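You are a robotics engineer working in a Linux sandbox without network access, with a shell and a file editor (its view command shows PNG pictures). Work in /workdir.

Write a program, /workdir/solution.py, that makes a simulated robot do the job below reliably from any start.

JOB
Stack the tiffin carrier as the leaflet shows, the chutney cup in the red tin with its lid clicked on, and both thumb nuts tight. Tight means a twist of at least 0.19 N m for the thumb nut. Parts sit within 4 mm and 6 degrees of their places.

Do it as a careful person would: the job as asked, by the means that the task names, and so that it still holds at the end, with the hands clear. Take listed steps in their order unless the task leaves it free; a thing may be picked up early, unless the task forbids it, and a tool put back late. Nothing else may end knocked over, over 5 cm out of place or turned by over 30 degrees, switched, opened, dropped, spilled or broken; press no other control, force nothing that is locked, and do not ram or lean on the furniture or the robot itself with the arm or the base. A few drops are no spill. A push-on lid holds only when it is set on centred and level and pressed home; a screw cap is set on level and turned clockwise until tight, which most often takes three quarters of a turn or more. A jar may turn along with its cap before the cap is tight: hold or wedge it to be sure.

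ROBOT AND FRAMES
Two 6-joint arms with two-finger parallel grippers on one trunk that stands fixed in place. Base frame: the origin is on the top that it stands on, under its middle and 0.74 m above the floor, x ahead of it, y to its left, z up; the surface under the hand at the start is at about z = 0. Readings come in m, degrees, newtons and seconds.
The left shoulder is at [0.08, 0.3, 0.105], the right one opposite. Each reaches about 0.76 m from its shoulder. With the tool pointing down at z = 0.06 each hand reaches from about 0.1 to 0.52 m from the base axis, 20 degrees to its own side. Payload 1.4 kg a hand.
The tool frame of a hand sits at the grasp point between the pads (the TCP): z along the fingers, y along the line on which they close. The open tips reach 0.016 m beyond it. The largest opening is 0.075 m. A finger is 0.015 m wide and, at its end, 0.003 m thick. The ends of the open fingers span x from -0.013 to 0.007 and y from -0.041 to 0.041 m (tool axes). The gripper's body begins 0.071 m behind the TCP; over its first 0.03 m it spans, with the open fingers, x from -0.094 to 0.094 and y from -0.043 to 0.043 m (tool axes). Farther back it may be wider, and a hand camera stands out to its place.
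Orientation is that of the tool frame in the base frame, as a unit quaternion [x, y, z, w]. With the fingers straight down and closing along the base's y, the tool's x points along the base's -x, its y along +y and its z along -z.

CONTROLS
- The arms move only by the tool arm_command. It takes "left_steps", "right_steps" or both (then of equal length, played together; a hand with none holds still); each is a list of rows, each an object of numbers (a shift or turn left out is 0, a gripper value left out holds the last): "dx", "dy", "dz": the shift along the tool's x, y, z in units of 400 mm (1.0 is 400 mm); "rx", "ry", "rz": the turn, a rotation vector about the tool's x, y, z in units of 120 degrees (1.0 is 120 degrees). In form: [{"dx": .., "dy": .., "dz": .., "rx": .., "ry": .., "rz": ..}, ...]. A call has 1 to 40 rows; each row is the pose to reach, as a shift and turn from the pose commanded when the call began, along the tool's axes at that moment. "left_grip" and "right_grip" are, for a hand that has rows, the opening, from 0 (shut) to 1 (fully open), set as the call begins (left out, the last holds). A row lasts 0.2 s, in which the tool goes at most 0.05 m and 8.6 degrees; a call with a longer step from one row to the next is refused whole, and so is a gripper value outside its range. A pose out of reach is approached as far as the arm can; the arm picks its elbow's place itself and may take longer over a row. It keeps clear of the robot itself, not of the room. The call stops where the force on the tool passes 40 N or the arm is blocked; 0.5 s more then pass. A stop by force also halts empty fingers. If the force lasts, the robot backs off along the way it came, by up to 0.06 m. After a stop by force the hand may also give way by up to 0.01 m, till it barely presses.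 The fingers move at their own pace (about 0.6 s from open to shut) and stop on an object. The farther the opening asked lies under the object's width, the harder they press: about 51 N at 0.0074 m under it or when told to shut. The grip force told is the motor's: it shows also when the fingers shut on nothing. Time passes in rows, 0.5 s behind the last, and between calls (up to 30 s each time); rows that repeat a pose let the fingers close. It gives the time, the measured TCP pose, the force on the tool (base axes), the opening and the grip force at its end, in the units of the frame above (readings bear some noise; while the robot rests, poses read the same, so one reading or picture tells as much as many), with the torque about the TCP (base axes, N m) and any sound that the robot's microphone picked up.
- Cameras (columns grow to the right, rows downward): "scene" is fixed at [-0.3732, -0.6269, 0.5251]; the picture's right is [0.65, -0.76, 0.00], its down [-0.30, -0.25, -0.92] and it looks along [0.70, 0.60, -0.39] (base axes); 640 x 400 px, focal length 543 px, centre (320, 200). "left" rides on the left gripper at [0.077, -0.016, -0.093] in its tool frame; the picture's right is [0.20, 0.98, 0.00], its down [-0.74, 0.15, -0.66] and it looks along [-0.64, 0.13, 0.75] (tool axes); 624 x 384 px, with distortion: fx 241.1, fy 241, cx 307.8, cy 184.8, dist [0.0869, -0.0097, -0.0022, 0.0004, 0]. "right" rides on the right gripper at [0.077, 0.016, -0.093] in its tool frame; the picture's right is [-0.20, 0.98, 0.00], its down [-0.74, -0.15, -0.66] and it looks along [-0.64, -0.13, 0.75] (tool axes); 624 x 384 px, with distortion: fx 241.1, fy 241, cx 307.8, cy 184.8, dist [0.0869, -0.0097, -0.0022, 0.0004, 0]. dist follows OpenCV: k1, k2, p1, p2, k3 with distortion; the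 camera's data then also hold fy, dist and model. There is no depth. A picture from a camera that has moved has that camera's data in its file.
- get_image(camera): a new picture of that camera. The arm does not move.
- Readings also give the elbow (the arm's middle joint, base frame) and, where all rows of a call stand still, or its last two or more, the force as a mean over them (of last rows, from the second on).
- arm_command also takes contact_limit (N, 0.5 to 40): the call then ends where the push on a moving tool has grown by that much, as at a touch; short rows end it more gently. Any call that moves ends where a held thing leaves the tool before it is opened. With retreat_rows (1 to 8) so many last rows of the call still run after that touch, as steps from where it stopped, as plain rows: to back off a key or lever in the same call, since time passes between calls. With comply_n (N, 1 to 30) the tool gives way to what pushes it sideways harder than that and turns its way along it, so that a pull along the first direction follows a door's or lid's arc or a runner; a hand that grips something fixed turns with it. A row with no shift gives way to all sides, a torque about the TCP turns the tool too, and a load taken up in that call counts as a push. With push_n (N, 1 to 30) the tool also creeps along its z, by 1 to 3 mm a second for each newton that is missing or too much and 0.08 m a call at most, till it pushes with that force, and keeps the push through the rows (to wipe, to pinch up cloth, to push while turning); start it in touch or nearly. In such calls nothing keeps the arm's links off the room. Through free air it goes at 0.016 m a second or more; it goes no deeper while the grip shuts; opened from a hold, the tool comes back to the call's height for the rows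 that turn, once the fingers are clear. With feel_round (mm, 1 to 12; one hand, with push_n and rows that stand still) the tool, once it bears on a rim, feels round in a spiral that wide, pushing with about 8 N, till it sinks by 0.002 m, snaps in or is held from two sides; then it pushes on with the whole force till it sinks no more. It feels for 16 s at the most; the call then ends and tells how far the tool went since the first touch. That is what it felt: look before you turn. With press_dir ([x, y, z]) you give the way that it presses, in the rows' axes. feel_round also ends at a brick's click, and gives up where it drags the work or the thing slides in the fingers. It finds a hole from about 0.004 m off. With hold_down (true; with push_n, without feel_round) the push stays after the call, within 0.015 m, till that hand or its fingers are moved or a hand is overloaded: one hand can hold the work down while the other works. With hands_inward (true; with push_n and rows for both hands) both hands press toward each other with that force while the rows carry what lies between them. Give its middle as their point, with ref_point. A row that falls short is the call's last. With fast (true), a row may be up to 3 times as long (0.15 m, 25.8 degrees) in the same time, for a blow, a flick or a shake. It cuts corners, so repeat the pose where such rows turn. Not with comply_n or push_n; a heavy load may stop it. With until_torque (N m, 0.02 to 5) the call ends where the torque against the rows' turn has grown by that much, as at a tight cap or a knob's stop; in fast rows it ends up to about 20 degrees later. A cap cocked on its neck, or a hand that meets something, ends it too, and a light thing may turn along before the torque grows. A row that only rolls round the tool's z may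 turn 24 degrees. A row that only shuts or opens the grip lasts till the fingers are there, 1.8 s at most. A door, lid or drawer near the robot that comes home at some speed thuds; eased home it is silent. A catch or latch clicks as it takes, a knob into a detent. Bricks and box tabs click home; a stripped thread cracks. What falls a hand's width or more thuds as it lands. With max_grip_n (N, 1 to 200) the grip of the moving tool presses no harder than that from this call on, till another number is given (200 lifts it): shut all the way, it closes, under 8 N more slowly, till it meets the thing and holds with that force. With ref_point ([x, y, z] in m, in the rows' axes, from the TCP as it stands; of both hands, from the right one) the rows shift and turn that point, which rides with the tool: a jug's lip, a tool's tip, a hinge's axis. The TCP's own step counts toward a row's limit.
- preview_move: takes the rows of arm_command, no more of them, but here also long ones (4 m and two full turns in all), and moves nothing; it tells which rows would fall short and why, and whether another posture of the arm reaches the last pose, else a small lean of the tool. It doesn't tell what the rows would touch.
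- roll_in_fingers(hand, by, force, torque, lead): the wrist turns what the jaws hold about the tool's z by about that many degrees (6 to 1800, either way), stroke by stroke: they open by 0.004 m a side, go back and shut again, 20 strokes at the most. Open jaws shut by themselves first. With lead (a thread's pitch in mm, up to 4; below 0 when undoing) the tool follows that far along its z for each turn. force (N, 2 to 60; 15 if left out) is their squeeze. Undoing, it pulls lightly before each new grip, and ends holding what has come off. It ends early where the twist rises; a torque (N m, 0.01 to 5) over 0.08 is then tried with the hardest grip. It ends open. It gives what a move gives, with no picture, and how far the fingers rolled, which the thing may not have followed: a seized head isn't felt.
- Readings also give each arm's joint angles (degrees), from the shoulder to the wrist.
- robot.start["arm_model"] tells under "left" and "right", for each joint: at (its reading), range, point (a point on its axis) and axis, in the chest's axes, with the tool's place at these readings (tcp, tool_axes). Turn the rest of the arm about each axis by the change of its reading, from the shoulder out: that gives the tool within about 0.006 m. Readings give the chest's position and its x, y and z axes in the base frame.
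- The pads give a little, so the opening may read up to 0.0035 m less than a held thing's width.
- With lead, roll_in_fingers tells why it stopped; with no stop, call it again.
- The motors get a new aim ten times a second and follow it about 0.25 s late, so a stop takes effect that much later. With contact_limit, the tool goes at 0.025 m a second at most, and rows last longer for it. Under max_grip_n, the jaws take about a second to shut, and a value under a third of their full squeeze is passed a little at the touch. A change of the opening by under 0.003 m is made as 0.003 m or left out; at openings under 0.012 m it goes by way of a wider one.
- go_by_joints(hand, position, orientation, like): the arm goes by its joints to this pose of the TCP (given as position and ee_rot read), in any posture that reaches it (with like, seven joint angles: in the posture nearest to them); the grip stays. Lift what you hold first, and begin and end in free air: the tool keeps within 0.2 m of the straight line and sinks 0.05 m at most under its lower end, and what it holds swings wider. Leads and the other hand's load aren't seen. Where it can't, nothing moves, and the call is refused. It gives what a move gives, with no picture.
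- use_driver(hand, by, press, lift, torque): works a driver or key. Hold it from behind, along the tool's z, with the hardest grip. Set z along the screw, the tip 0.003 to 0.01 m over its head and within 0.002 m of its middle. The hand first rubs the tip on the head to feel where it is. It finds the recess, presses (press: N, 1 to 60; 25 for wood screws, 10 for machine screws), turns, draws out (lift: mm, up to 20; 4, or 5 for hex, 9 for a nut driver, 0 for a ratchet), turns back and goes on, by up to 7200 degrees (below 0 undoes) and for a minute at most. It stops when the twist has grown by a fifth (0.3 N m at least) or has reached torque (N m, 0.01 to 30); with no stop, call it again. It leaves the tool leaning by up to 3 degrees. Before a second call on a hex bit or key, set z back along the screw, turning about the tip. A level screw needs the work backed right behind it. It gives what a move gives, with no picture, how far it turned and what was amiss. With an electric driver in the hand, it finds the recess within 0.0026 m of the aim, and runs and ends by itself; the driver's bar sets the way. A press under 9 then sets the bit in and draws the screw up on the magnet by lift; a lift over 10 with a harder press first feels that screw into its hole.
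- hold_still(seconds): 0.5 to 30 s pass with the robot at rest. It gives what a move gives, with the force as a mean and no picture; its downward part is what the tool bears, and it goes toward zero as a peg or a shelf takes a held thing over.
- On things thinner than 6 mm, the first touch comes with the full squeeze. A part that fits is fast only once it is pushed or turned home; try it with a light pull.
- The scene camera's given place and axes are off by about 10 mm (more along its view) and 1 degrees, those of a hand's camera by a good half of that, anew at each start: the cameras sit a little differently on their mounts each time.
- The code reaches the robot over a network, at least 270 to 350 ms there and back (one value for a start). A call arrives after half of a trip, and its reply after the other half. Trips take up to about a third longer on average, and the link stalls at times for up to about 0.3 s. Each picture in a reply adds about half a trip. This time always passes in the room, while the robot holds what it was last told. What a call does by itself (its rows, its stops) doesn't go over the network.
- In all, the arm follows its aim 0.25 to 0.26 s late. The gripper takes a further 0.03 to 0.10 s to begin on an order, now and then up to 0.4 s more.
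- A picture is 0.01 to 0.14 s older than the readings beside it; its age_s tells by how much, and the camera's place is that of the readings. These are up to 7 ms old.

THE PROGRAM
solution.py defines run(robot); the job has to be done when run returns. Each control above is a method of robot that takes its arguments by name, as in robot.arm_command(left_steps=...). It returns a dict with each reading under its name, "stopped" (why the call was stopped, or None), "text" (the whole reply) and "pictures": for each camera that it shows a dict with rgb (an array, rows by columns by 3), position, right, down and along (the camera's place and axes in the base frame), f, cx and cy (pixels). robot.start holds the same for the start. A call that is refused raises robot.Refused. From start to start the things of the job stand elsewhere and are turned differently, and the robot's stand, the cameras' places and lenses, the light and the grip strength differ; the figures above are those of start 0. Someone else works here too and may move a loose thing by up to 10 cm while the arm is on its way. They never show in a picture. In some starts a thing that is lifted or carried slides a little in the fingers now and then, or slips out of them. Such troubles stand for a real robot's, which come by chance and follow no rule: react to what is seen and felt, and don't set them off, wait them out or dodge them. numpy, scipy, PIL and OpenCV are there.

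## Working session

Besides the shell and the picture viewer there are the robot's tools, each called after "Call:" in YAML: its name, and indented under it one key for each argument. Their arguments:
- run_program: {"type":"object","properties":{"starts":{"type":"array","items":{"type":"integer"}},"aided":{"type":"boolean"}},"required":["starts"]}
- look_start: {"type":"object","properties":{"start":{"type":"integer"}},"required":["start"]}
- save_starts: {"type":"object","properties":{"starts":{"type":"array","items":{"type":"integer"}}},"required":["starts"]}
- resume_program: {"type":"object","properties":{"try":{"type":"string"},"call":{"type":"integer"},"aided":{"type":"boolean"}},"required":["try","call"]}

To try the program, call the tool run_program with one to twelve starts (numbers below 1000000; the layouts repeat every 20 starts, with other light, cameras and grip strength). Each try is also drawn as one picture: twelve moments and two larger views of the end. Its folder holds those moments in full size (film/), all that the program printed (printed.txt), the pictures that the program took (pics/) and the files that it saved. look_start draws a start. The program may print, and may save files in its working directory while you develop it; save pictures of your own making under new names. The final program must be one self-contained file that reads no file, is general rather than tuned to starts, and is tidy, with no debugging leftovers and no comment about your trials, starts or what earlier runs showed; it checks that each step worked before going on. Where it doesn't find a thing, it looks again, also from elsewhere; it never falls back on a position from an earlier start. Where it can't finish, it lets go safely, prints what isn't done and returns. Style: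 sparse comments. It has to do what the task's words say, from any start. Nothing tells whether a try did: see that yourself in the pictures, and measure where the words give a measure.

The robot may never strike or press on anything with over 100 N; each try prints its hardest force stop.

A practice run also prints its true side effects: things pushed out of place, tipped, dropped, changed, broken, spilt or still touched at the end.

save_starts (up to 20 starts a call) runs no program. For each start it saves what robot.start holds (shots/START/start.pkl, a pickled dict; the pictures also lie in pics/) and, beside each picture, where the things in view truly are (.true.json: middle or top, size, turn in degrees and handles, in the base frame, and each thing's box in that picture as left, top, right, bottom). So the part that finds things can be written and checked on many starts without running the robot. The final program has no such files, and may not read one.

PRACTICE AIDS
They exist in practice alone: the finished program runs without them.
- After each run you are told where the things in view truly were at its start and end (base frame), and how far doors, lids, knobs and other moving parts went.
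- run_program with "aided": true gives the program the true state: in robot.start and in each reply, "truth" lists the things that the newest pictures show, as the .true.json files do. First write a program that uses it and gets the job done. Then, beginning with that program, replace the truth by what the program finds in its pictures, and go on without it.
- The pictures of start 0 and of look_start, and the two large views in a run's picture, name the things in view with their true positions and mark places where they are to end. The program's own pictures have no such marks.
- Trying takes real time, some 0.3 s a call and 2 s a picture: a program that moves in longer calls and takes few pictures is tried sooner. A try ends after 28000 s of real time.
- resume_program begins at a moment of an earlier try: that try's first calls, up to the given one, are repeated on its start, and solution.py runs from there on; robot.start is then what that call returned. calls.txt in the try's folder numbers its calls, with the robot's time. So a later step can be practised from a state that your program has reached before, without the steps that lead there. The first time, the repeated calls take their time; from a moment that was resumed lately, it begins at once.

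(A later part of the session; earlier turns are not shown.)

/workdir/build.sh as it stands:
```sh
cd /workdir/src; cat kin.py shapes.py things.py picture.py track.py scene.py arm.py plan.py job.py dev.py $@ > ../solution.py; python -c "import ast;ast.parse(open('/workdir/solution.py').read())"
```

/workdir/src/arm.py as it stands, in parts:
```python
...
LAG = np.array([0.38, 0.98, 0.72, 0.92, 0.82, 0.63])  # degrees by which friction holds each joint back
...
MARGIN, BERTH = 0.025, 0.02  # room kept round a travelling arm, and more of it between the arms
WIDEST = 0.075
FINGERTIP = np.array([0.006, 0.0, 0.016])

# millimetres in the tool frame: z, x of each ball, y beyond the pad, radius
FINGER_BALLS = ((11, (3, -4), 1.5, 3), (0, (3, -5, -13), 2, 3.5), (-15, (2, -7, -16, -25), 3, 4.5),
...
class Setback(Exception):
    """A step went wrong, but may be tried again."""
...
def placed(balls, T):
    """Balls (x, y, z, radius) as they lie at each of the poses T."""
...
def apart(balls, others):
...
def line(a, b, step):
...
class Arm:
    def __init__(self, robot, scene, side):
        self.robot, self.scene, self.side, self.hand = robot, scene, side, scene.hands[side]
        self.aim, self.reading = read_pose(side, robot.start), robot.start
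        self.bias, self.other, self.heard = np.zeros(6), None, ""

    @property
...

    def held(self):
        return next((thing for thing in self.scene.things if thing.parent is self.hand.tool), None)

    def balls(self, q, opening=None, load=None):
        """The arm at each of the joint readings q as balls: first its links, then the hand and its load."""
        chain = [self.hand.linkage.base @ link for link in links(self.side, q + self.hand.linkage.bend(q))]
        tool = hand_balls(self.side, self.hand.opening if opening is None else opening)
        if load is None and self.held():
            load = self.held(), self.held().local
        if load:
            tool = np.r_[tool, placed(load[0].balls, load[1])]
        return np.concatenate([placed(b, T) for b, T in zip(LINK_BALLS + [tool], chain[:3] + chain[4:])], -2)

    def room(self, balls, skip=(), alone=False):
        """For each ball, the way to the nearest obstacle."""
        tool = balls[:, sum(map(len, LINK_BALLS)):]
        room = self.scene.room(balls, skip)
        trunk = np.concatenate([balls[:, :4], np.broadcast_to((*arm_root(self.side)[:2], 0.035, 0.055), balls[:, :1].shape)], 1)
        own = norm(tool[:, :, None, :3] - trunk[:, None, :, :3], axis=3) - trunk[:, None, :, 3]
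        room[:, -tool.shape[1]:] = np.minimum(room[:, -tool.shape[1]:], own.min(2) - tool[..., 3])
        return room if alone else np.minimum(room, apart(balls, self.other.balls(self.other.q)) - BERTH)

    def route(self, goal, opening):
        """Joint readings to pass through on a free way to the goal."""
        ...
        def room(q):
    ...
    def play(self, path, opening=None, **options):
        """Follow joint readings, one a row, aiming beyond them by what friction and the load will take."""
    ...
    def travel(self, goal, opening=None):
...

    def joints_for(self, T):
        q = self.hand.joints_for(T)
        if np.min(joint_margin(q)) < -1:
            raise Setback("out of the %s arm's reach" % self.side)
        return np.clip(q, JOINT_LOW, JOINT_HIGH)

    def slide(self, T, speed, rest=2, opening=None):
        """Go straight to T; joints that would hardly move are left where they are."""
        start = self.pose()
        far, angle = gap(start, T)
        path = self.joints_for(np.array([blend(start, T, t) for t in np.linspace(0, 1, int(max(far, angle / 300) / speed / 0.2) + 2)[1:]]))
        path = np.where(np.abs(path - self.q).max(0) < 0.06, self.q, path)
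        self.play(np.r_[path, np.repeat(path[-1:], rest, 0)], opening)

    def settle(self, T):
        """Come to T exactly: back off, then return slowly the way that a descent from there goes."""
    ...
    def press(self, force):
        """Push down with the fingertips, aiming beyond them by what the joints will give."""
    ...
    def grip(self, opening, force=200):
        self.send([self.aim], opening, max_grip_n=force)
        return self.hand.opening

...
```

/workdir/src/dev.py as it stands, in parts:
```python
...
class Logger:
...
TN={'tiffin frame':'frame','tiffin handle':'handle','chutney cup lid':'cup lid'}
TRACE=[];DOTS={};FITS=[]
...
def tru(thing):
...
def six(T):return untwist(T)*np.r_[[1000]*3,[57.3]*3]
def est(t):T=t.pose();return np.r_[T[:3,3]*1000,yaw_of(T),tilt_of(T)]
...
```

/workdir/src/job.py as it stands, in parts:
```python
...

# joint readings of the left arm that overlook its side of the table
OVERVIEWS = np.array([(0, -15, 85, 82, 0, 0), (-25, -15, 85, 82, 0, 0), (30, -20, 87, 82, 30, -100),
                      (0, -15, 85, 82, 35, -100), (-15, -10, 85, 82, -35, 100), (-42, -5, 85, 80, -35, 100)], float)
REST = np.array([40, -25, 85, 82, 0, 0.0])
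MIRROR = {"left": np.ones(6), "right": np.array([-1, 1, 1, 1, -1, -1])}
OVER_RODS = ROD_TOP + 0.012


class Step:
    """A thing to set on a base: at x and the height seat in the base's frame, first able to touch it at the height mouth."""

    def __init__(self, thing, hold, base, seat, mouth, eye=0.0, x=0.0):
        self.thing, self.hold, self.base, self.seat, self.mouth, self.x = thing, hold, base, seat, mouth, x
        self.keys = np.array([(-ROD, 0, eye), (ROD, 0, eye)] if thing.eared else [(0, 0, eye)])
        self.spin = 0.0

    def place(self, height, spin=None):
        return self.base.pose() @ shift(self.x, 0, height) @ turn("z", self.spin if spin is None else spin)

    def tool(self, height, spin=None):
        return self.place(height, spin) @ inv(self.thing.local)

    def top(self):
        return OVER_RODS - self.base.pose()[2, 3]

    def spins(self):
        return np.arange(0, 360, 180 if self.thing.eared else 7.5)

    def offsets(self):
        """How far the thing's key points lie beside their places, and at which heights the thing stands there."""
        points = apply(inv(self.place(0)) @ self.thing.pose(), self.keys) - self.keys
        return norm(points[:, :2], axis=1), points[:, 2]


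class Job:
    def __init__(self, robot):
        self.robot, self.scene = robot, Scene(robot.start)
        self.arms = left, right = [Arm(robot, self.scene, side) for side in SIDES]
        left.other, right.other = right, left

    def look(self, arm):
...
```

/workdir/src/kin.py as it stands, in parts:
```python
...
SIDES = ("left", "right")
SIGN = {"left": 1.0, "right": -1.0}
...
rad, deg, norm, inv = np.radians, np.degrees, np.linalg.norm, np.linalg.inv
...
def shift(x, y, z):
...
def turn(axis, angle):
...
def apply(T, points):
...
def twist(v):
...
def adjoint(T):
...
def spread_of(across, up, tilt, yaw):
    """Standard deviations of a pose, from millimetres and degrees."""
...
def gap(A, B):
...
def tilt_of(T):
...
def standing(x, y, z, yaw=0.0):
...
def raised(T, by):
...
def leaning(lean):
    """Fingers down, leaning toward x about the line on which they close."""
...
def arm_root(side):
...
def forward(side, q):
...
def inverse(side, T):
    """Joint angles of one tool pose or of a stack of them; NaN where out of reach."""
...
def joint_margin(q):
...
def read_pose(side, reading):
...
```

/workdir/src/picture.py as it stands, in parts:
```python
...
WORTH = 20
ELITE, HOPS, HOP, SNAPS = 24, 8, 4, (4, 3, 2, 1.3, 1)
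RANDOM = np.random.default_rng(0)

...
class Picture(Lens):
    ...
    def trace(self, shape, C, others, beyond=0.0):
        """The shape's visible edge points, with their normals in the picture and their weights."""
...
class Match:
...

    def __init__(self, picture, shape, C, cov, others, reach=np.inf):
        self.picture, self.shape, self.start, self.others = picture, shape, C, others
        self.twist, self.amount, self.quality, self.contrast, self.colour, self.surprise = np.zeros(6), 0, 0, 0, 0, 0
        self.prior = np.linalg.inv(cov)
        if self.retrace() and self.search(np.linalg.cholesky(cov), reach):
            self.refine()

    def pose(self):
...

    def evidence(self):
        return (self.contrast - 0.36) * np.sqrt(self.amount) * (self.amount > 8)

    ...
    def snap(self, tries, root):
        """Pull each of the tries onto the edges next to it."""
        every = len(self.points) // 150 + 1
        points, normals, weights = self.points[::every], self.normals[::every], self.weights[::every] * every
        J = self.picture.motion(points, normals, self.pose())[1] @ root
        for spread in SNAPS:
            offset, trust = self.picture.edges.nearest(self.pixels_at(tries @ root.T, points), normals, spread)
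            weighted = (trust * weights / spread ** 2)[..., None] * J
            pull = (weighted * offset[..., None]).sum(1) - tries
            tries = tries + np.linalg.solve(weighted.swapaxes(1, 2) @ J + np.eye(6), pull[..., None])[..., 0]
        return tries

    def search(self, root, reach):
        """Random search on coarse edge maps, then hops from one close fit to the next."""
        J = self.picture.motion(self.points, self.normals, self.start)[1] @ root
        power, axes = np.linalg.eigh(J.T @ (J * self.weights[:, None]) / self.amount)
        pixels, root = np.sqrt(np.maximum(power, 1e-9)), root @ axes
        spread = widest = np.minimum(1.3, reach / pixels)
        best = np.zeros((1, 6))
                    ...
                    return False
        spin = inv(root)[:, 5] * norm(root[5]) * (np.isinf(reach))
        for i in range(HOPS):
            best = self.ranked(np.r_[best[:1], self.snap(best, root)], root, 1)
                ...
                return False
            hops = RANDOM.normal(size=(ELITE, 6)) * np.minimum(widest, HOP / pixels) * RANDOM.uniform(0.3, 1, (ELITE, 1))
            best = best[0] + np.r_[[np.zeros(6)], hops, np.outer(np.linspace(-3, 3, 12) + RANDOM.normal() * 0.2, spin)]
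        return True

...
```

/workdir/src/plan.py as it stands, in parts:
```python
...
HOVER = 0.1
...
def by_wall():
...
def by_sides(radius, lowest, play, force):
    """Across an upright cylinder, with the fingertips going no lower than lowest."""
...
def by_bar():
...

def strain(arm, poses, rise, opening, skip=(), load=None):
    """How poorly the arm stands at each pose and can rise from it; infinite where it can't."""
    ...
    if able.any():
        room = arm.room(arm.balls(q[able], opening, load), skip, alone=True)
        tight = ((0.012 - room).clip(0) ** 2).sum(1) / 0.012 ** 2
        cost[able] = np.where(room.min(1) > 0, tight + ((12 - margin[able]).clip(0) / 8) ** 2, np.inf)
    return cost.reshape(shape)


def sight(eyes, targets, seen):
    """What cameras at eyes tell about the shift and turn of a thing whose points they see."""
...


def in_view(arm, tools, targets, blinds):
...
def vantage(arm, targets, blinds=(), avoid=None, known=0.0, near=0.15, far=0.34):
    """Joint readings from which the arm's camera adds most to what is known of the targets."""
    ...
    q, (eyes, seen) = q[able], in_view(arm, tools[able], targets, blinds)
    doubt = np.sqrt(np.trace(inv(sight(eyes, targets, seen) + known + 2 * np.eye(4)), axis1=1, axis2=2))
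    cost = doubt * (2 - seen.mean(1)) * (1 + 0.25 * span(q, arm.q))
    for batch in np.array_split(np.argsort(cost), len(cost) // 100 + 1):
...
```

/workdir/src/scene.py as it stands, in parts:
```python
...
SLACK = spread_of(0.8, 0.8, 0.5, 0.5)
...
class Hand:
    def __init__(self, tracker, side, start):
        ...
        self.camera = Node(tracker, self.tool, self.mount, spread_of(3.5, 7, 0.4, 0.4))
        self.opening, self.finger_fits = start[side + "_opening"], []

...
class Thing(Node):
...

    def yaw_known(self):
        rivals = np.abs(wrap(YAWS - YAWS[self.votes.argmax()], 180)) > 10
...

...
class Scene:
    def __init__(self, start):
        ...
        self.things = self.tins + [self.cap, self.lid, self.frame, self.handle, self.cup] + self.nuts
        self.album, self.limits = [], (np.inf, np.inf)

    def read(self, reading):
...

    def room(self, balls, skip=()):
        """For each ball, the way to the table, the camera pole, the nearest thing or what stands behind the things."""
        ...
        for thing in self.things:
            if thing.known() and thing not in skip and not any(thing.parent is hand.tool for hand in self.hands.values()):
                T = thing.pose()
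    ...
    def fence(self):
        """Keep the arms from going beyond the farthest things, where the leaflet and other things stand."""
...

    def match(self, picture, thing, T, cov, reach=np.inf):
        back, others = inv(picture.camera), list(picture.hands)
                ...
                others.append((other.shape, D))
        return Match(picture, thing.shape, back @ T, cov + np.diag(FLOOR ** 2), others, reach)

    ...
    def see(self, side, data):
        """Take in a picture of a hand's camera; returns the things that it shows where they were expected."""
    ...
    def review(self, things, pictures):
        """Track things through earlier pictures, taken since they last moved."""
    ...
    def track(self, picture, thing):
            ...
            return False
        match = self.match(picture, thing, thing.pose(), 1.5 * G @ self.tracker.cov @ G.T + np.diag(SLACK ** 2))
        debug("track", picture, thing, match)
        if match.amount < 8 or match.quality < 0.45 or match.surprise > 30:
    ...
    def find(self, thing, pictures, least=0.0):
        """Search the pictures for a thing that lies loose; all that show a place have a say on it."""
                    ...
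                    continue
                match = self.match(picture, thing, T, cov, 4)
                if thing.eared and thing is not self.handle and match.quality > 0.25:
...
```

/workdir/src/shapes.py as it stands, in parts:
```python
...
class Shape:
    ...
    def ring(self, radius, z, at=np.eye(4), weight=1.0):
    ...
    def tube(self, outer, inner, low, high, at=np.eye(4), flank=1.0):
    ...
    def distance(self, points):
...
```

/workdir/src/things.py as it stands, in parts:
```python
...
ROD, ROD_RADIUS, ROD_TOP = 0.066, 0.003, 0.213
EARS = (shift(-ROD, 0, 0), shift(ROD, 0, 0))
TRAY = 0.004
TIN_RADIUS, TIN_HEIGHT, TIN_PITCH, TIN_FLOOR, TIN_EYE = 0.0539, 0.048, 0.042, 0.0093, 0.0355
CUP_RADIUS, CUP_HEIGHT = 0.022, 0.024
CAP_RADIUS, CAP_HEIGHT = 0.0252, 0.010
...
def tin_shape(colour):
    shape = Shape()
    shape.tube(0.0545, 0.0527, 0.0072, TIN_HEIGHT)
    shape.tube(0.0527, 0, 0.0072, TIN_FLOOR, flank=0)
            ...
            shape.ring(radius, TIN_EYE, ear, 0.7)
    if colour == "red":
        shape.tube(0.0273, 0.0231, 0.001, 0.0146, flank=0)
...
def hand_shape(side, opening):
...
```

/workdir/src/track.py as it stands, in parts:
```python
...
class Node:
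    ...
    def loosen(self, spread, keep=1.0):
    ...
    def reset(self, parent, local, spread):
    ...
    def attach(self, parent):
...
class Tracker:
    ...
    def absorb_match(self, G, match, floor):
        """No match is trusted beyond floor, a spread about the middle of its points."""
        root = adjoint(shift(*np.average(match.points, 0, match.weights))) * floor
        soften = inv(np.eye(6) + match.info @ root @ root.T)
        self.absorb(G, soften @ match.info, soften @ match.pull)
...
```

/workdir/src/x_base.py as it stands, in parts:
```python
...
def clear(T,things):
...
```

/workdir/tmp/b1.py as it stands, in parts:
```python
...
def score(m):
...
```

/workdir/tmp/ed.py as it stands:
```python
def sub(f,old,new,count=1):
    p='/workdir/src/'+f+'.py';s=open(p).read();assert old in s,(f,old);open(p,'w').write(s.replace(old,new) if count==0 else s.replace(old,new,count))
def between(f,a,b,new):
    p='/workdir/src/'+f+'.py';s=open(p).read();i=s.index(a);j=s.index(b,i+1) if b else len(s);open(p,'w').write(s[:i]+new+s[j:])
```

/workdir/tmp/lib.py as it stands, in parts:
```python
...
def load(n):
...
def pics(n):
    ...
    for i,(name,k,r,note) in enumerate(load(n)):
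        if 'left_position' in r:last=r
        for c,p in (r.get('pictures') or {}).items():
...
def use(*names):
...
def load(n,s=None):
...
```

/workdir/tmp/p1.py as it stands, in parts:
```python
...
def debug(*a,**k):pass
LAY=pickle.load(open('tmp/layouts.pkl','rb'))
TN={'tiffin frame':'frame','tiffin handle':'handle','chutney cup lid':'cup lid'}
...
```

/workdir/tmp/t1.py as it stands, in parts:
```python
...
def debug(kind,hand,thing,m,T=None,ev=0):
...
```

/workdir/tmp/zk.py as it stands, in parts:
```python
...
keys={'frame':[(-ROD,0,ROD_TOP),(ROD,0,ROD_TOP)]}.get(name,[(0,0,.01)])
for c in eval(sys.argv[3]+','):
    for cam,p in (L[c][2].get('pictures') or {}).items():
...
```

```bash
cd /workdir; cat > tmp/e1.py <<'EOF'
exec(open('tmp/ed.py').read())
sub('things','0.042, 0.0093, 0.0355','0.042, 0.0095, 0.0344')
between('things','    shape.tube(0.0545, 0.0527, 0.0072','    if colour == "red":','''    shape.tube(0.0545, 0.0527, 0.0065, TIN_HEIGHT)
    shape.tube(0.0527, 0, 0.0065, TIN_FLOOR, flank=0)
    shape.tube(0.0495, 0, 0, 0.0065, flank=0)
    shape.ring(0.0527, TIN_HEIGHT)
    shape.ring(0.055, TIN_HEIGHT)
    shape.ring(0.0526, 0.0464, weight=0.3)
    shape.ring(0.0544, 0.0065, weight=0.4)
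    shape.ring(0.0495, 0, weight=0.3)
    shape.ring(0.0526, TIN_FLOOR, weight=0.2)
    for ear in EARS:
        shape.tube(0.0083, 0.0047, TIN_EYE, 0.0403, ear)
        for radius, z in ((0.0083, 0.0403), (0.0047, 0.0403), (0.0083, TIN_EYE), (0.0055, TIN_EYE)):
            shape.ring(radius, z, ear)
''')
sub('picture','ELITE, HOPS, HOP, SNAPS = 24, 8, 4, (4, 3, 2, 1.3, 1)\n','ELITE = 24\n')
sub('picture','for spread in SNAPS','for spread in (4, 3, 2, 1.3, 1)')
sub('picture','HOP / pixels','4 / pixels')
sub('picture','for i in range(HOPS)','for _ in range(hops)')
sub('picture','def search(self, root, reach):','def search(self, root, reach, hops):')
sub('picture','others, reach=np.inf):','others, reach=np.inf, hops=2):')
sub('picture','self.search(np.linalg.cholesky(cov), reach)','self.search(np.linalg.cholesky(cov), reach, hops)')
sub('picture','''            hops = RANDOM.normal''','''            steps = RANDOM.normal''')
sub('picture','[np.zeros(6)], hops,','[np.zeros(6)], steps,')
sub('picture',' * (np.isinf(reach))',' * np.isinf(reach)')
sub('picture','''    def evidence(self):''','''    def score(self):
        return (self.quality - 0.4) * self.amount - 0.5 * self.surprise

    def evidence(self):''')
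sub('track','''        """No match is trusted beyond floor, a spread about the middle of its points."""
        root = adjoint(shift(*np.average(match.points, 0, match.weights))) * floor
''','''        """No match is trusted beyond floor, a spread about the middle of its points, and less in its distance."""
        middle = np.average(match.points, 0, match.weights)
        root = np.c_[adjoint(shift(*middle)) * floor, np.r_[0.008 * (middle - inv(match.start)[:3, 3]), 0, 0, 0]]
''')
sub('scene','''    def match(self, picture, thing, T, cov, reach=np.inf):''','''    def match(self, picture, thing, T, cov, **options):''')
sub('scene','others, reach)','others, **options)')
sub('scene','T, cov, 4)','T, cov, reach=4)',0)
sub('scene','''        match = self.match(picture, thing, thing.pose(), 1.5 * G @ self.tracker.cov @ G.T + np.diag(SLACK ** 2))
''','''        cov = 1.5 * G @ self.tracker.cov @ G.T + np.diag(SLACK ** 2)
        match = self.match(picture, thing, thing.pose(), cov, hops=4 if thing in self.focus else 1)
        if thing in self.focus:
            bold = self.match(picture, thing, thing.pose(), cov + np.diag(thing.leeway() ** 2), hops=8)
            if bold.score() > match.score() + 3 + 0.02 * match.amount and bold.quality > 0.5:
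                if bold.twist @ match.prior @ bold.twist > 10:
                    debug("jump", picture.side, thing.name, six(twist(bold.twist)), round(match.quality, 2), round(bold.quality, 2))
                    thing.loosen(thing.leeway())
                match = bold
''')
sub('scene','self.album, self.limits = [], (np.inf, np.inf)','self.album, self.focus, self.limits = [], [], (np.inf, np.inf)')
sub('scene','''    def yaw_known(self):''','''    def held(self):
        return self.parent is not None and not isinstance(self.parent, Thing)

    def leeway(self):
        """How far it may have slid in the fingers or been pushed without anyone knowing."""
        return spread_of(2.5, 2.5, 3.5, 4 * self.eared) if self.held() else spread_of(2.5, 0.5, 0.4, 3 * self.eared)

    def yaw_known(self):''')
sub('scene','''thing not in skip and not any(thing.parent is hand.tool for hand in self.hands.values()):''','''thing not in skip and not thing.held():''')
sub('arm','''    def room(self, balls, skip=(), alone=False):
        """For each ball, the way to the nearest obstacle."""''','''    def room(self, balls, skip=(), other_at=None):
        """For each ball, the way to the nearest obstacle."""''')
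sub('arm','''        return room if alone else np.minimum(room, apart(balls, self.other.balls(self.other.q)) - BERTH)''',
'''        return np.minimum(room, apart(balls, self.other.balls(self.other.q if other_at is None else other_at)) - BERTH)''')
between('arm','    def joints_for(self, T):','    def slide(self','''    def joints_for(self, T):
        """Joint readings for tool poses; at the ends of the joints' ranges the tool leans a little."""
        q = self.hand.joints_for(T[..., None, :, :] @ turn("y", np.array(sorted(range(-7, 8), key=abs), float)))
        able = joint_margin(q) > 0
        if not able.any(-1).all():
            raise Setback("out of the %s arm's reach" % self.side)
        return np.take_along_axis(q, able.argmax(-1)[..., None, None], -2)[..., 0, :]

''')
sub('arm','''        self.bias, self.other, self.heard = np.zeros(6), None, ""''','''        self.bias, self.other, self.heard = np.zeros(6), None, ""
        self.rest = REST * MIRROR[side]''')
sub('arm','WIDEST = 0.075\n','''WIDEST = 0.075
REST = np.array([40.0, -25, 85, 82, 0, 0])
MIRROR = {"left": np.ones(6), "right": np.array([-1, 1, 1, 1, -1, -1])}
''')
sub('plan','skip, alone=True)','skip, arm.other.rest)')
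sub('plan','((12 - margin[able]).clip(0) / 8) ** 2','((13 - margin[able]).clip(0) / 6) ** 2')
sub('plan','''    doubt = np.sqrt(np.trace(inv(sight(eyes, targets, seen) + known + 2 * np.eye(4)), axis1=1, axis2=2))
    cost = doubt * (2 - seen.mean(1)) *''','''    doubt = np.sqrt(np.diagonal(inv(sight(eyes, targets, seen) + known + 2 * np.eye(4)), 0, 1, 2) @ (1, 1, 0.3, 1))
    cost = doubt * (3 - 2 * seen.mean(1)) *''')
between('job','# joint readings of the left arm',None,'''# joint readings of the left arm that overlook its side of the table
OVERVIEWS = np.array([(0, -15, 85, 82, 0, 0), (-25, -15, 85, 82, 0, 0), (30, -20, 87, 82, 30, -100),
                      (0, -15, 85, 82, 35, -100), (-15, -10, 85, 82, -35, 100), (-42, -5, 85, 80, -35, 100)], float)
OVER_RODS = ROD_TOP + 0.012


class Step:
    """A thing to set on a base: at x and the height seat in the base's frame, first able to touch it at the height mouth."""

    def __init__(self, thing, hold, base, seat, mouth, eye=0.0, x=0.0):
        self.thing, self.hold, self.base, self.seat, self.mouth, self.x = thing, hold, base, seat, mouth, x
        self.keys = np.array([(-ROD, 0, eye), (ROD, 0, eye)] if thing.eared else [(0, 0, eye)])
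        self.spin, self.home = 0.0, None

    def place(self, height, spin=None):
        return self.base.pose() @ shift(self.x, 0, height) @ turn("z", self.spin if spin is None else spin)

    def tool(self, height, spin=None):
        return self.place(height, spin) @ inv(self.thing.local)

    def top(self):
        return OVER_RODS - self.base.pose()[2, 3]

    def spins(self):
        return np.arange(0, 360, 180 if self.thing.eared else 7.5)

    def marks(self):
        """Points of the poised thing, and of its base, that a camera should see."""
        if self.thing.eared:
            eye = self.keys[0, 2]
            return np.array([(s * x, 0, z) for s in (-1, 1) for x, z in ((ROD, eye - 0.02), (ROD + 0.014, eye + 0.003))])
        r = self.thing.radius + 0.002
        return np.array([(r, 0, -0.005), (-r, 0, -0.005), (0, r, self.thing.height), (0, -r, self.thing.height)])

    def offsets(self):
        """How far the thing's key points lie beside their places, and at which heights the thing stands there."""
        points = apply(inv(self.place(0)) @ self.thing.pose(), self.keys) - self.keys
        return norm(points[:, :2], axis=1), points[:, 2]

    def seated(self):
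        beside, heights = self.offsets()
        return (self.thing.known() and beside.max() < 0.004 and np.abs(heights - self.seat).max() < 0.0035
                and tilt_of(inv(self.place(0)) @ self.thing.pose()) < 5)


class Job:
    def __init__(self, robot):
        self.robot, self.scene = robot, Scene(robot.start)
        self.arms = left, right = [Arm(robot, self.scene, side) for side in SIDES]
        left.other, right.other = right, left

    # ---- looking

    def look(self, arm):
        scene, seen = self.scene, arm.look()
        for thing in scene.things:
            loose = thing.parent is None and not any(other.parent is thing for other in scene.things)
            if loose and (thing.misses or not thing.known() and thing in scene.focus) and scene.find(thing, scene.album[-1:], 0.7):
                debug("refound", thing.name, est(thing), tru(thing))
                if scene.track(scene.album[-1], thing):
                    seen.append(thing)
        return seen

    def survey(self):
        scene = self.scene
        for arm in self.arms:
            arm.play(line(arm.q, np.array([0, -5, 95, 82, 0, 0]), 0.025))
        for i, view in enumerate(OVERVIEWS):
            for arm in self.arms:
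                try:
                    arm.travel(view * MIRROR[arm.side], 0.0 if i == 1 else WIDEST)
                except Setback:
                    continue
                self.look(arm)
                for thing in scene.tins + [scene.lid, scene.frame]:
                    if not thing.known() and scene.find(thing, scene.album[-1:], 0.7):
                        scene.track(scene.album[-1], thing)
            if i == 4:
                self.arms[1].travel(self.arms[1].rest)
        for thing in scene.things:
            if not thing.known():
                scene.find(thing, scene.album)
        scene.review(scene.things, scene.album)
        scene.fence()

    def search(self, thing):
        raise Setback("the %s wasn't found" % thing.name)

    def watch(self, arm):
        """Look how the thing lies in the hand."""
        thing = arm.held()
        thing.loosen(spread_of(0.2, 0.2, 0.2, 0.2 * thing.eared))
        if thing not in self.look(arm):
            thing.loosen(spread_of(5, 5, 7, 7 * thing.eared))
            if not self.scene.track(self.scene.album[-1], thing):
                debug("unseen", thing.name)

    def inspect(self, arm, step):
        self.watch(arm)
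        self.look(arm.other)
        debug("inspect", arm, step)
        return step.offsets()

    def post(self, arm, step, known):
        """Post the other hand where it adds most to what is known; returns what is known then."""
        poised = step.place(step.mouth + 0.005)
        marks, blinds = apply(poised, step.marks()), [(step.thing.shape, poised)]
        blinds += [(tin.shape, tin.pose()) for tin in self.scene.tins[3:] if tin.parent is self.scene.frame]
        if known is None:
            known = 0.5 * sight(marks, *in_view(arm, step.tool(step.mouth + 0.005)[None], marks, blinds))
        blinds.append((hand_shape(arm.side, arm.hand.opening), step.tool(step.mouth + 0.005)))
        arm.other.travel(vantage(arm.other, marks, blinds, self.shaft(arm, step), known))
        return 0.7 * known + sight(marks, *in_view(arm.other, arm.other.pose()[None], marks, blinds))

    # ---- taking

    def choose(self, step):
        """The arm and the hold that suit best both where the thing lies and where it goes."""
        thing, hold, options = step.thing, step.hold, []
        for arm in self.arms:
            take = strain(arm, thing.pose() @ hold.poses, 0.075, hold.gape, [thing]) + (hold.awkward / 50) ** 2
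            take += ((-SIGN[arm.side] * thing.pose()[1, 3] - 0.03).clip(0) / 0.1) ** 2
            if thing.eared:
                take += 1 - in_view(arm, hold.poses.reshape(-1, 4, 4), step.marks(), [(thing.shape, np.eye(4))])[1].mean(1).reshape(take.shape)
            give = strain(arm, step.place(step.seat, 0) @ hold.poses, step.top() - step.seat, hold.loose, [thing])
            cost = take + np.min([np.roll(give, -round(spin * len(give) / 360), 0) for spin in step.spins()], 0)
            options.append((cost.min(), arm, hold.poses.reshape(-1, 4, 4)[cost.argmin()]))
        cost, arm, grasp = min(options, key=lambda option: option[0])
        debug("choose", thing.name, [round(o[0], 2) for o in options])
        if np.isinf(cost):
            raise Setback("no hand can take the %s to its place" % thing.name)
        return arm, grasp

    def column(self, arm, low, high, opening):
        poses = raised(low, np.linspace(0, high[2, 3] - low[2, 3], 5))
        return arm.balls(arm.joints_for(poses), opening).reshape(-1, 4)

    def shaft(self, arm, step):
        return self.column(arm, step.tool(step.seat), step.tool(step.top()), step.hold.loose)

    def make_way(self, arm, goal, column, opening=None):
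        """Travel to the top of a column, after the other arm has left it and the way there."""
        other = arm.other
        if apart(other.balls(other.q), column).min() > MARGIN + BERTH:
            try:
                arm.route(goal, max(arm.hand.opening, opening or 0))
                return arm.travel(goal, opening)
            except Setback as setback:
                debug("way", setback)
        other.travel(other.rest)
        arm.travel(goal, opening)

    def pick(self, step):
        thing, hold = step.thing, step.hold
        if not thing.known():
            self.search(thing)
        arm, grasp = self.choose(step)
        low = thing.pose() @ grasp
        high = raised(low, HOVER - low[2, 3])
        self.make_way(arm, arm.joints_for(high), self.column(arm, low, high, hold.gape), hold.gape)
        thing.loosen(spread_of(1.5, 0, 0, 1.5 * thing.eared))
        if thing not in self.look(arm):
            thing.found = False
            raise Setback("the %s isn't where it was" % thing.name)
        for _ in range(3):
            if gap(low, thing.pose() @ grasp)[0] > 0.012:
                raise Setback("the %s has been moved" % thing.name)
            arm.settle(raised(thing.pose() @ grasp, 0.03))
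            self.look(arm)
            if gap(arm.pose(), raised(thing.pose() @ grasp, 0.03))[0] < 0.002:
                break
        arm.slide(thing.pose() @ grasp, 0.03)
        debug("grasp", arm, thing, grasp)
        step.home, local = thing.pose(), inv(arm.pose()) @ thing.pose()
        opening = arm.grip(0, hold.force)
        thing.reset(arm.hand.tool, shift(0, (inv(grasp) - local)[1, 3], 0) @ local, spread_of(2, 2, 3, 3 if thing.eared else 0.3))
        arm.slide(raised(arm.pose(), HOVER - arm.pose()[2, 3]), 0.06)
        self.watch(arm)
        debug("lifted", arm, thing, grasp)
        return arm

    # ---- placing

    def bring(self, arm, step):
        spins = step.spins()
        step.spin = spins[strain(arm, step.tool(step.seat, spins), step.top() - step.seat, step.hold.loose).argmin()]
        self.make_way(arm, arm.joints_for(step.tool(step.top())), self.shaft(arm, step))

    def align(self, arm, step, height, tolerance, tries):
        for i in range(tries):
            arm.settle(step.tool(height))
            beside, heights = self.inspect(arm, step)
            if beside.max() < tolerance * (1 + 0.25 * i) and np.abs(heights - height).max() < 0.003:
                return

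    def insert(self, arm, step):
        poised, frame = step.mouth + 0.005, self.scene.frame
        known = self.post(arm, step, None)
        if self.inspect(arm, step)[0].max() > 0.004:
            self.align(arm, step, step.top(), 0.003, 4)
        arm.slide(step.tool(poised + 0.007), 0.04, 0)
        self.align(arm, step, poised, 0.0015, 2)
        for _ in range(4):
            known = self.post(arm, step, known)
            if self.inspect(arm, step)[0].max() > 0.0006:
                self.align(arm, step, poised, 0.0006, 5)
            through = max(step.mouth - 0.006, step.seat + 0.002)
            for depth in (0.012, 0.022):
                arm.slide(raised(arm.pose(), max(step.mouth - depth, step.seat - depth / 4) - step.offsets()[1].mean()), 0.008)
                step.thing.loosen(spread_of(1, 1.5, 2, 1))
                frame.loosen(spread_of(0.7, 0, 0, 0.5))
                height = self.inspect(arm, step)[1].max()
                if height < through:
                    return
                if height > step.mouth - 0.001:
                    break
            arm.slide(raised(arm.pose(), poised + 0.002 - step.offsets()[1].min()), 0.02, 0)
            step.thing.loosen(spread_of(1, 1.5, 2, 1))
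            frame.loosen(spread_of(0.7, 0, 0, 0.5))
            self.align(arm, step, poised, 0.0015, 2)
        raise Setback("the %s doesn't go in" % step.thing.name)

    def lower(self, arm, step):
        thing, frame = step.thing, self.scene.frame
        if step.offsets()[1].mean() > step.seat + 0.016:
            arm.slide(step.tool(step.seat + 0.012), 0.04, 0)
        arm.slide(step.tool(step.seat - 0.003), 0.012)
        thing.loosen(spread_of(1.5, 1.5, 2, 1.5))
        frame.loosen(spread_of(2, 0, 0, 1.5))
        self.inspect(arm, step)
        arm.grip(step.hold.loose)
        thing.attach(step.base)
        thing.loosen(spread_of(1, 2, 2, 1))
        frame.loosen(spread_of(1, 0, 0, 1))
        arm.slide(raised(arm.pose(), step.top() - step.seat), 0.06)
        self.look(arm)
        self.look(arm.other)
        debug("inspect", arm, step)

    def press_cap(self, arm, step):
        cap = self.scene.cap
        heading = deg(np.arctan2(*(cap.pose()[:3, 3] - arm_root(arm.side))[1::-1]))
        styles = turn("z", heading) @ leaning(np.arange(10, 46, 5.0)) @ shift(*-FINGERTIP)

        def touching():
            return shift(*apply(cap.pose(), (0, 0, CAP_HEIGHT))) @ styles

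        best = (strain(arm, touching(), 0.05, 0.0, [cap]) + np.arange(len(styles)) * 0.2).argmin()
        low, high = touching()[best], raised(touching()[best], 0.05)
        self.make_way(arm, arm.joints_for(high), self.column(arm, low, high, 0.0), 0.0)
        for force in (15, 25, 36):
            for _ in range(2):
                arm.settle(raised(touching()[best], 0.008))
                self.look(arm)
            arm.slide(raised(touching()[best], -0.001), 0.01)
            arm.heard = ""
            arm.press(force)
            debug("pressed", force, arm.heard)
            cap.loosen(spread_of(1, 3, 2, 0))
            arm.slide(raised(arm.pose(), 0.012), 0.03)
            self.look(arm)
            self.look(arm.other)
            debug("inspect", arm, step)
            if "click" in arm.heard:
                break
        arm.slide(raised(arm.pose(), 0.045), 0.06)

    def put(self, step):
        self.scene.focus = [step.thing, step.base]
        arm = self.pick(step)
        self.bring(arm, step)
        self.insert(arm, step)
        self.lower(arm, step)
        if step.thing is self.scene.cap:
            self.press_cap(arm, step)
        debug("seated", step.seated())

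    def steps(self):
        scene = self.scene
        steps = [Step(tin, by_wall(), scene.frame, 0.005 + i * TIN_PITCH, ROD_TOP - TIN_EYE, TIN_EYE) for i, tin in enumerate(scene.tins)]
        steps += [Step(scene.cup, by_sides(CUP_RADIUS, 0.011, 0.008, 15), scene.tins[3], TIN_FLOOR, 0.0146),
                  Step(scene.cap, by_sides(CAP_RADIUS, 0.0015, 0.008, 15), scene.cup, 0.019, CUP_HEIGHT),
                  Step(scene.lid, by_sides(0.0105, 0.0105, 0.009, 200), scene.frame, 0.173, ROD_TOP - 0.006, 0.006),
                  Step(scene.handle, by_bar(), scene.frame, 0.198, ROD_TOP)]
        return steps

    def run(self):
        self.survey()
        for step in self.steps():
            debug("step", step)
            for _ in range(3):
                try:
                    self.put(step)
                    break
                except Setback as setback:
                    debug("setback", setback)
                    if step.thing.parent is not None:
                        raise
''')
sub('plan','def sight(eyes, targets, seen):','def sight(targets, eyes, seen):')
sub('plan','sight(eyes, targets, seen) +','sight(targets, eyes, seen) +')
EOF
python tmp/e1.py; sh build.sh; cat tmp/t1.py tmp/replay.py
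```

```text
exec(open('tmp/lib.py').read());use('kin','shapes','things','picture','track','scene')
TN={'tiffin frame':'frame','tiffin handle':'handle','chutney cup lid':'cup lid'}
def tname(n):return TN.get(n,n.replace('tiffin tin','tin'))
def truths(s):
    import json
    out={}
    for line in []:pass
    return out
def all_truth(P):
    th={}
    for p in P:
        for t in p['truth'] or []:
            if not any(n==t['name'] and norm(np.array(c)-t['centre'])<.02 for n,c in th):th[(t['name'],tuple(t['centre']))]=t
    return list(th.values())
def terr(thing,T):
    c=[t for t in TH if tname(t['name'])==thing.name or(t['name']=='thumb nut' and 'nut' in thing.name)]
    if not c:return np.full(4,np.nan)
    t=min(c,key=lambda t:norm(T[:2,3]-t['centre'][:2]))
    return np.r_[(T[:3,3]-[*t['centre'][:2],t['foot_top_z'][0]])*1000,wrap(yaw_of(T)-t['yaw'],180) if thing.eared else 0]
ROWS=[];EE=[];TC=pickle.load(open('tmp/truecam.pkl','rb'))
def debug(kind,hand,thing,m,T=None,ev=0):
    e=terr(thing,T if T is not None else thing.pose()) if thing else np.zeros(4)
    ROWS.append((S,hand.side,kind,thing.name if thing else '',m.amount,m.quality,m.contrast,m.colour,m.surprise,norm(e[:2]),e[3],ev))
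    if VERB and m.amount>8:print('  ',kind,hand.side[0],thing.name if thing else '',f'n={m.amount:.0f} q={m.quality:.2f} c={m.contrast:.2f} col={m.colour:.2f} s={m.surprise:.1f} ev={ev:.1f}',e.round(0))
import os;exec(os.environ.get('X',''))
if __name__=='__main__':
  VERB=len(sys.argv)>2
  for S in eval(sys.argv[1]):
    P=pics(5,S);TH=all_truth(P);st=dict(load(5,S)[0][2]);t0=time.time()
    sc=Scene(st)
    for p in P:
        if p['cam']=='scene':continue
        sc.read(p['reading']);seen=sc.see(p['cam'],p)
        for t in sc.tins+[sc.lid,sc.frame]:
            if (not t.known() or t.misses) and sc.find(t,sc.album[-1:],.7):sc.track(sc.album[-1],t)
        k=(5,S,p['cam'],p['call'])
        if k in TC:
            c=sc.hands[p['cam']].camera;G=c.jacobian();u=np.r_[[1000]*3,[57.3]*3];e=untwist(inv(TC[k][0])@c.pose())*u;sd=np.sqrt(np.diag(G@sc.tracker.cov@G.T))*u
            if TC[k][1]>.55 and p['call']>8:EE.append(np.r_[e,e/sd])
            if VERB:print(p['cam'],p['call'],round(TC[k][1],2),e.round(1),sd.round(1))
    for t in sc.things:
        if not t.known():sc.find(t,sc.album)
    sc.review(sc.things,sc.album)
    E=np.array([terr(t,t.pose()) for t in sc.things if t.known()]);print(S,np.nanmax(np.abs(E),0).round(1),np.sqrt(np.nanmean(E**2,0)).round(1),[t.name for t in sc.things if not t.known()])
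    if VERB:print(S,f'{time.time()-t0:.0f}s',' '.join(f"{t.name.replace('tiffin ','').replace(' tin','').replace('thumb ','').replace('chutney ','')}:{terr(t,t.pose()).round(0).astype(int).tolist() if t.known() else None}".replace(' ','') for t in sc.things))
  print(np.sqrt(np.mean(np.square(EE),0)).round(2))
  pickle.dump(ROWS,open('tmp/rows_%s.pkl'%S,'wb'))
# replay.py run start : reruns current src on logged replies (same control flow only); output in tmp/rep
exec(open('tmp/lib.py').read());use('kin','shapes','things','picture','track','scene','arm','plan','job','dev')
import os
class Rep:
    Refused=KeyError
    def __init__(s,L):s.L=L;s.i=0;s.start=L[0][2]
    def __getattr__(s,n):
        def f(**k):
            s.i+=1;name,_,r,_=s.L[s.i];assert name==n,(name,n,s.i);r=dict(r)
            if r.get('pictures'):r['pictures']={c:dict(p,rgb=cv2.imdecode(p['rgb'],1)) for c,p in r['pictures'].items()}
            return r
        return f
L=load(sys.argv[1],sys.argv[2]);os.makedirs('tmp/rep',exist_ok=True);os.chdir('tmp/rep')
if len(sys.argv)>3:
    import cProfile;cProfile.run('run(Rep(L))','prof');import pstats;pstats.Stats('prof').sort_stats('cumtime').print_stats(32)
else:run(Rep(L))
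```

```bash
cd /workdir; cat > tmp/fake.py <<'EOF'
# fake.py layouts... : control flow and planning with an ideal arm and no pictures
exec(open('tmp/lib.py').read());use('kin','shapes','things','picture','track','scene','arm','plan','job','dev')
import os,json
LAY=pickle.load(open('tmp/layouts.pkl','rb'))
class Fake:
    Refused=KeyError
    def __init__(s,start):s.start=start;s.r={k:v for k,v in start.items() if k!='pictures'};s.aim={h:read_pose(h,start) for h in SIDES};s.r.update(text='',stopped=None);s.t=0
    def arm_command(s,**k):
        for h in SIDES:
            if h+'_steps' in k:
                rows=k[h+'_steps'];assert 1<=len(rows)<=40;s.t+=.2*len(rows)+.8;q=inverse(h,read_pose(h,s.r))
                for row in rows:
                    T=s.aim[h]@twist(np.array([row.get(c,0) for c in('dx','dy','dz','rx','ry','rz')])*np.repeat([.4,rad(120)],3));a=inverse(h,T);assert np.isfinite(a).all()
                    q=np.clip(q,a-LAG,a+LAG)
                s.aim[h]=T;T=forward(h,q);s.r[h+'_position']=T[:3,3];s.r[h+'_ee_rot']=Rotation.from_matrix(T[:3,:3]).as_quat()
                if h+'_grip' in k:
                    o=k[h+'_grip']*.075;s.r[h+'_opening']=o if o or 'max_grip_n' not in k else WID[0]
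        return dict(s.r,time_s=s.t,text='click')
WID=[.003]
def look(arm):
    LG._r.t+=.4;return list(arm.scene.things)
Arm.look=look
for l in eval(sys.argv[1]+','):
    TRACE.clear();t0=time.time();LG=Logger(Fake(pickle.load(open(f'shots/{l}/start.pkl','rb'))));JOB=Job(LG);sc=JOB.scene;nuts=list(sc.nuts)
    for t in (LAY[l].values() if isinstance(LAY[l],dict) else LAY[l]):
        n=TN.get(t['name'],t['name'].replace('tiffin tin','tin'));th=nuts.pop(0) if n=='thumb nut' else next((x for x in sc.things if x.name==n),None)
        if th:th.local=standing(*t['centre'][:2],th.floor,t['yaw']);th.found=True
    for a in JOB.arms:a.play(line(a.q,a.rest,.03))
    sc.fence();JOB.survey=lambda:None
    def snapshot(tag):WID[0]=next(s.hold.width for s in JOB.steps() if s.thing.name==tag)
    try:JOB.run()
    except Exception:traceback.print_exc(limit=-3)
    print(l,f'sim {LG._r.t:.0f}s cpu {time.time()-t0:.0f}s',[x.split(None,2)[2][:70] for x in TRACE if 'setback' in x or 'way' in x or 'seated False' in x],' '.join(x.split('[')[1][:-1].replace('np.float64','').replace('(','').replace(')','').replace(', ','/') for x in TRACE if 'choose' in x),'| doubt',' '.join(x.split('doubt ')[1][:4] for x in TRACE if 'vantage' in x))
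    open(f'tmp/fake_{l}.txt','w').write('\n'.join(TRACE))
EOF
export OMP_NUM_THREADS=1; python -c "
import pickle;L=pickle.load(open('tmp/layouts.pkl','rb'));print(type(L),type(L[0]),str(L[0])[:400])"; python tmp/fake.py 5
```

```text
<class 'dict'> <class 'list'> [{'name': 'tiffin frame', 'centre': [0.378, 0.021, 0.106], 'size': [0.154, 0.116, 0.213], 'yaw': 180.0, 'tilt': 0, 'foot_top_z': [0.0, 0.213], 'box': [282, 143, 339, 264]}, {'name': 'green tiffin tin', 'centre': [0.446, -0.367, 0.028], 'size': [0.149, 0.11, 0.048], 'yaw': -85.0, 'tilt': 0, 'foot_top_z': [0.004, 0.052], 'box': [466, 260, 554, 316]}, {'name': 'blue tiffin tin', 'centre': [0.285, 0.3
5 sim 99s cpu 2s ["setback out of the left arm's reach"] inf/1.49 1.39/7.35 | doubt 0.39 0.24Traceback (most recent call last):
  File "/workdir/src/job.py", line 275, in put
    self.bring(arm, step)
    ~~~~~~~~~~^^^^^^^^^^^
  File "/workdir/src/job.py", line 191, in bring
    self.make_way(arm, arm.joints_for(step.tool(step.top())), self.shaft(arm, step))
                       ~~~~~~~~~~~~~~^^^^^^^^^^^^^^^^^^^^^^^
  File "/workdir/src/arm.py", line 193, in joints_for
    raise Setback("out of the %s arm's reach" % self.side)
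Setback: out of the left arm's reach
```

```bash
cd /workdir; cat > tmp/e1.py <<'EOF'
exec(open('tmp/ed.py').read())
sub('arm','def balls(self, q, opening=None, load=None):','def balls(self, q, opening=None, loaded=True):')
sub('arm','''        if load is None and self.held():
            load = self.held(), self.held().local
        if load:
            tool = np.r_[tool, placed(load[0].balls, load[1])]
''','''        if loaded and self.held():
            tool = np.r_[tool, placed(self.held().balls, self.held().local)]
''')
sub('plan','skip=(), load=None):','skip=()):')
sub('plan','opening, load), skip','opening, False), skip')
EOF
python tmp/e1.py; export OMP_NUM_THREADS=1; python tmp/fake.py "*range(10)" > tmp/o1 2>&1 & python tmp/fake.py "*range(10,20)" > tmp/o2 2>&1; wait; cat tmp/o1 tmp/o2 | cut -c1-330
```

```text
Traceback (most recent call last):
  File "/workdir/tmp/fake.py", line 23, in <module>
    for l in eval(sys.argv[1]+','):
             ~~~~^^^^^^^^^^^^^^^^^
  File "<string>", line 1
    *range(10),
    ^
SyntaxError: invalid syntax
Traceback (most recent call last):
  File "/workdir/tmp/fake.py", line 23, in <module>
    for l in eval(sys.argv[1]+','):
             ~~~~^^^^^^^^^^^^^^^^^
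  File "<string>", line 1
    *range(10,20),
    ^
SyntaxError: invalid syntax
```

```bash
cd /workdir; sed -i "s/eval(sys.argv\[1\]+',')/eval('['+sys.argv[1]+']')/" tmp/fake.py tmp/v.py tmp/zk.py; sed -i "s/eval(sys.argv\[3\]+',')/eval('['+sys.argv[3]+']')/" tmp/v.py tmp/zk.py; sed -i "s/traceback.print_exc(limit=-3)/print('  !',repr(sys.exception()),[f'{f.name}:{f.lineno}' for f in traceback.extract_tb(sys.exception().__traceback__)[2:]])/" tmp/fake.py; export OMP_NUM_THREADS=1; python tmp/fake.py "*range(10)" > tmp/o1 2>&1 & python tmp/fake.py "*range(10,20)" > tmp/o2 2>&1; wait; cat tmp/o1 tmp/o2 | cut -c1-300
```

```text
  ! Setback('no place from which the right hand could look') ['put:276', 'insert:202', 'post:116', 'vantage:88']
0 sim 339s cpu 5s ['setback no place from which the right hand could look'] inf/1.49 1.39/inf 3.69/1.49 1.02/inf 0.62/inf | doubt 0.58 0.37 0.46 0.26 0.38 0.24 0.32 0.25
1 sim 567s cpu 9s [] inf/1.49 1.75/5.42 inf/1.49 1.81/6.06 1.39/0.92 3.14/2.43 inf/0.89 inf/1.41 | doubt 0.38 0.29 0.44 0.31 0.40 0.30 0.51 0.29 0.59 0.51 0.38 0.32 0.25 0.24 0.58 0.25
  ! Setback('no place from which the right hand could look') ['put:276', 'insert:202', 'post:116', 'vantage:88']
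2 sim 351s cpu 7s ['setback no place from which the right hand could look'] inf/1.46 1.12/11.25 4.11/1.39 1.24/inf 0.61/inf | doubt 0.69 0.43 0.33 0.25 0.43 0.31 0.42 0.34
3 sim 597s cpu 12s [] inf/1.24 1.39/4.73 9.73/1.39 1.34/4.8 1.35/0.62 2.26/2.3 inf/0.37 inf/1.36 | doubt 0.47 0.37 0.47 0.40 0.88 0.67 0.32 0.26 0.55 0.46 0.76 0.41 0.21 0.18 0.49 0.18
  ! Setback('no place from which the right hand could look') ['put:276', 'insert:202', 'post:116', 'vantage:88']
4 sim 337s cpu 7s ['setback no place from which the right hand could look'] inf/1.13 2.56/5.4 inf/2.18 1.14/4.75 0.61/0.79 | doubt 0.31 0.28 0.73 0.32 0.21 0.17 0.22 0.18
  ! Setback('no place from which the right hand could look') ['put:276', 'insert:202', 'post:116', 'vantage:88']
5 sim 335s cpu 5s ['setback no place from which the right hand could look'] inf/1.49 1.39/7.35 5.95/1.4 1.0/inf 0.49/1.36 | doubt 0.50 0.29 0.43 0.32 0.43 0.27 0.21 0.17
6 sim 586s cpu 16s [] inf/1.24 1.14/11.38 3.7/1.3 0.94/inf 0.49/inf 2.13/5.71 inf/0.66 inf/1.53 | doubt 0.54 0.34 0.75 0.67 0.32 0.28 0.17 0.15 0.99 0.76 0.71 0.56 0.22 0.21 0.46 0.21
  ! Setback('no place from which the left hand could look') ['put:276', 'insert:202', 'post:116', 'vantage:88']
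7 sim 365s cpu 6s ['setback no place from which the left hand could look'] inf/1.39 1.81/3.6 inf/1.64 1.59/3.75 1.5/0.49 | doubt 0.47 0.32 0.44 0.26 0.55 0.27 0.26 0.20
8 sim 610s cpu 7s [] inf/1.49 1.75/6.18 inf/1.49 1.62/6.27 1.39/0.79 2.32/2.43 inf/0.74 inf/1.41 | doubt 0.58 0.34 0.44 0.25 0.44 0.25 0.32 0.23 0.96 0.74 0.55 0.45 0.24 0.21 0.46 0.36
  ! Setback('no place from which the right hand could look') ['put:276', 'insert:202', 'post:116', 'vantage:88']
9 sim 343s cpu 5s ['setback no place from which the right hand could look'] inf/1.49 1.47/inf 4.25/1.49 0.92/inf 0.49/3.29 | doubt 0.59 0.34 0.45 0.25 0.42 0.26 0.32 0.26
  ! Setback('no place from which the right hand could look') ['put:276', 'insert:202', 'post:116', 'vantage:88']
10 sim 351s cpu 5s ['setback no place from which the right hand could look'] inf/1.14 1.26/7.57 5.88/1.24 1.39/inf 0.87/1.97 | doubt 0.69 0.31 0.35 0.29 0.47 0.34 0.28 0.23
11 sim 607s cpu 17s [] inf/1.09 1.34/10.02 8.73/2.07 1.0/4.35 0.61/0.58 2.16/2.4 inf/0.49 inf/1.32 | doubt 0.45 0.37 0.28 0.24 0.51 0.27 0.15 0.14 0.86 0.41 0.58 0.35 0.22 0.21 0.31 0.19
12 sim 570s cpu 8s [] inf/1.09 1.74/6.11 8.89/1.41 1.34/6.61 0.62/0.7 2.16/2.43 inf/0.41 17.86/inf | doubt 0.33 0.27 0.49 0.33 0.49 0.32 0.20 0.18 0.36 0.31 0.61 0.50 0.19 0.17 0.20 0.16
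13 sim 568s cpu 13s [] inf/1.24 1.35/14.85 3.9/1.24 1.0/inf 0.49/inf 2.13/4.54 3.31/0.49 inf/1.32 | doubt 0.90 0.43 0.16 0.16 0.31 0.26 0.25 0.20 0.43 0.36 0.73 0.59 0.21 0.18 0.56 0.21
14 sim 606s cpu 8s [] inf/1.49 2.01/5.42 11.37/1.49 1.78/inf 5.29/1.0 3.62/2.45 inf/0.74 inf/1.4 | doubt 0.59 0.31 0.46 0.26 0.62 0.28 0.25 0.18 0.90 0.80 0.45 0.38 0.25 0.20 0.38 0.21
15 sim 609s cpu 11s [] inf/1.24 1.39/4.86 9.67/1.24 1.14/5.44 1.18/0.59 2.16/2.39 inf/0.37 inf/1.41 | doubt 0.85 0.68 0.43 0.36 0.30 0.26 0.31 0.25 0.75 0.49 0.64 0.34 0.20 0.19 0.59 0.25
16 sim 581s cpu 14s [] inf/1.25 2.69/2.85 inf/0.94 3.01/1.8 inf/0.49 inf/2.13 inf/0.88 inf/1.37 | doubt 0.34 0.28 0.52 0.28 0.39 0.26 0.31 0.24 0.86 0.50 0.42 0.37 0.32 0.27 0.48 0.35
17 sim 606s cpu 15s [] inf/1.63 1.25/3.87 inf/1.88 1.75/2.36 1.39/0.71 3.13/2.17 inf/1.24 inf/1.52 | doubt 0.38 0.23 0.44 0.31 0.45 0.29 0.36 0.31 0.44 0.36 0.78 0.46 0.25 0.20 0.46 0.32
  ! Setback('no place from which the left hand could look') ['put:276', 'insert:202', 'post:116', 'vantage:88']
18 sim 363s cpu 7s ['setback no place from which the left hand could look'] inf/1.46 1.09/3.45 inf/1.72 1.56/3.1 0.65/0.49 | doubt 0.43 0.24 0.37 0.31 0.51 0.34 0.30 0.25
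19 sim 591s cpu 8s [] inf/1.39 1.27/3.6 inf/1.42 1.64/3.3 0.62/0.49 2.16/2.14 inf/0.81 inf/1.35 | doubt 0.44 0.26 0.32 0.24 0.45 0.26 0.36 0.26 0.53 0.33 0.36 0.32 0.25 0.24 0.41 0.32
```

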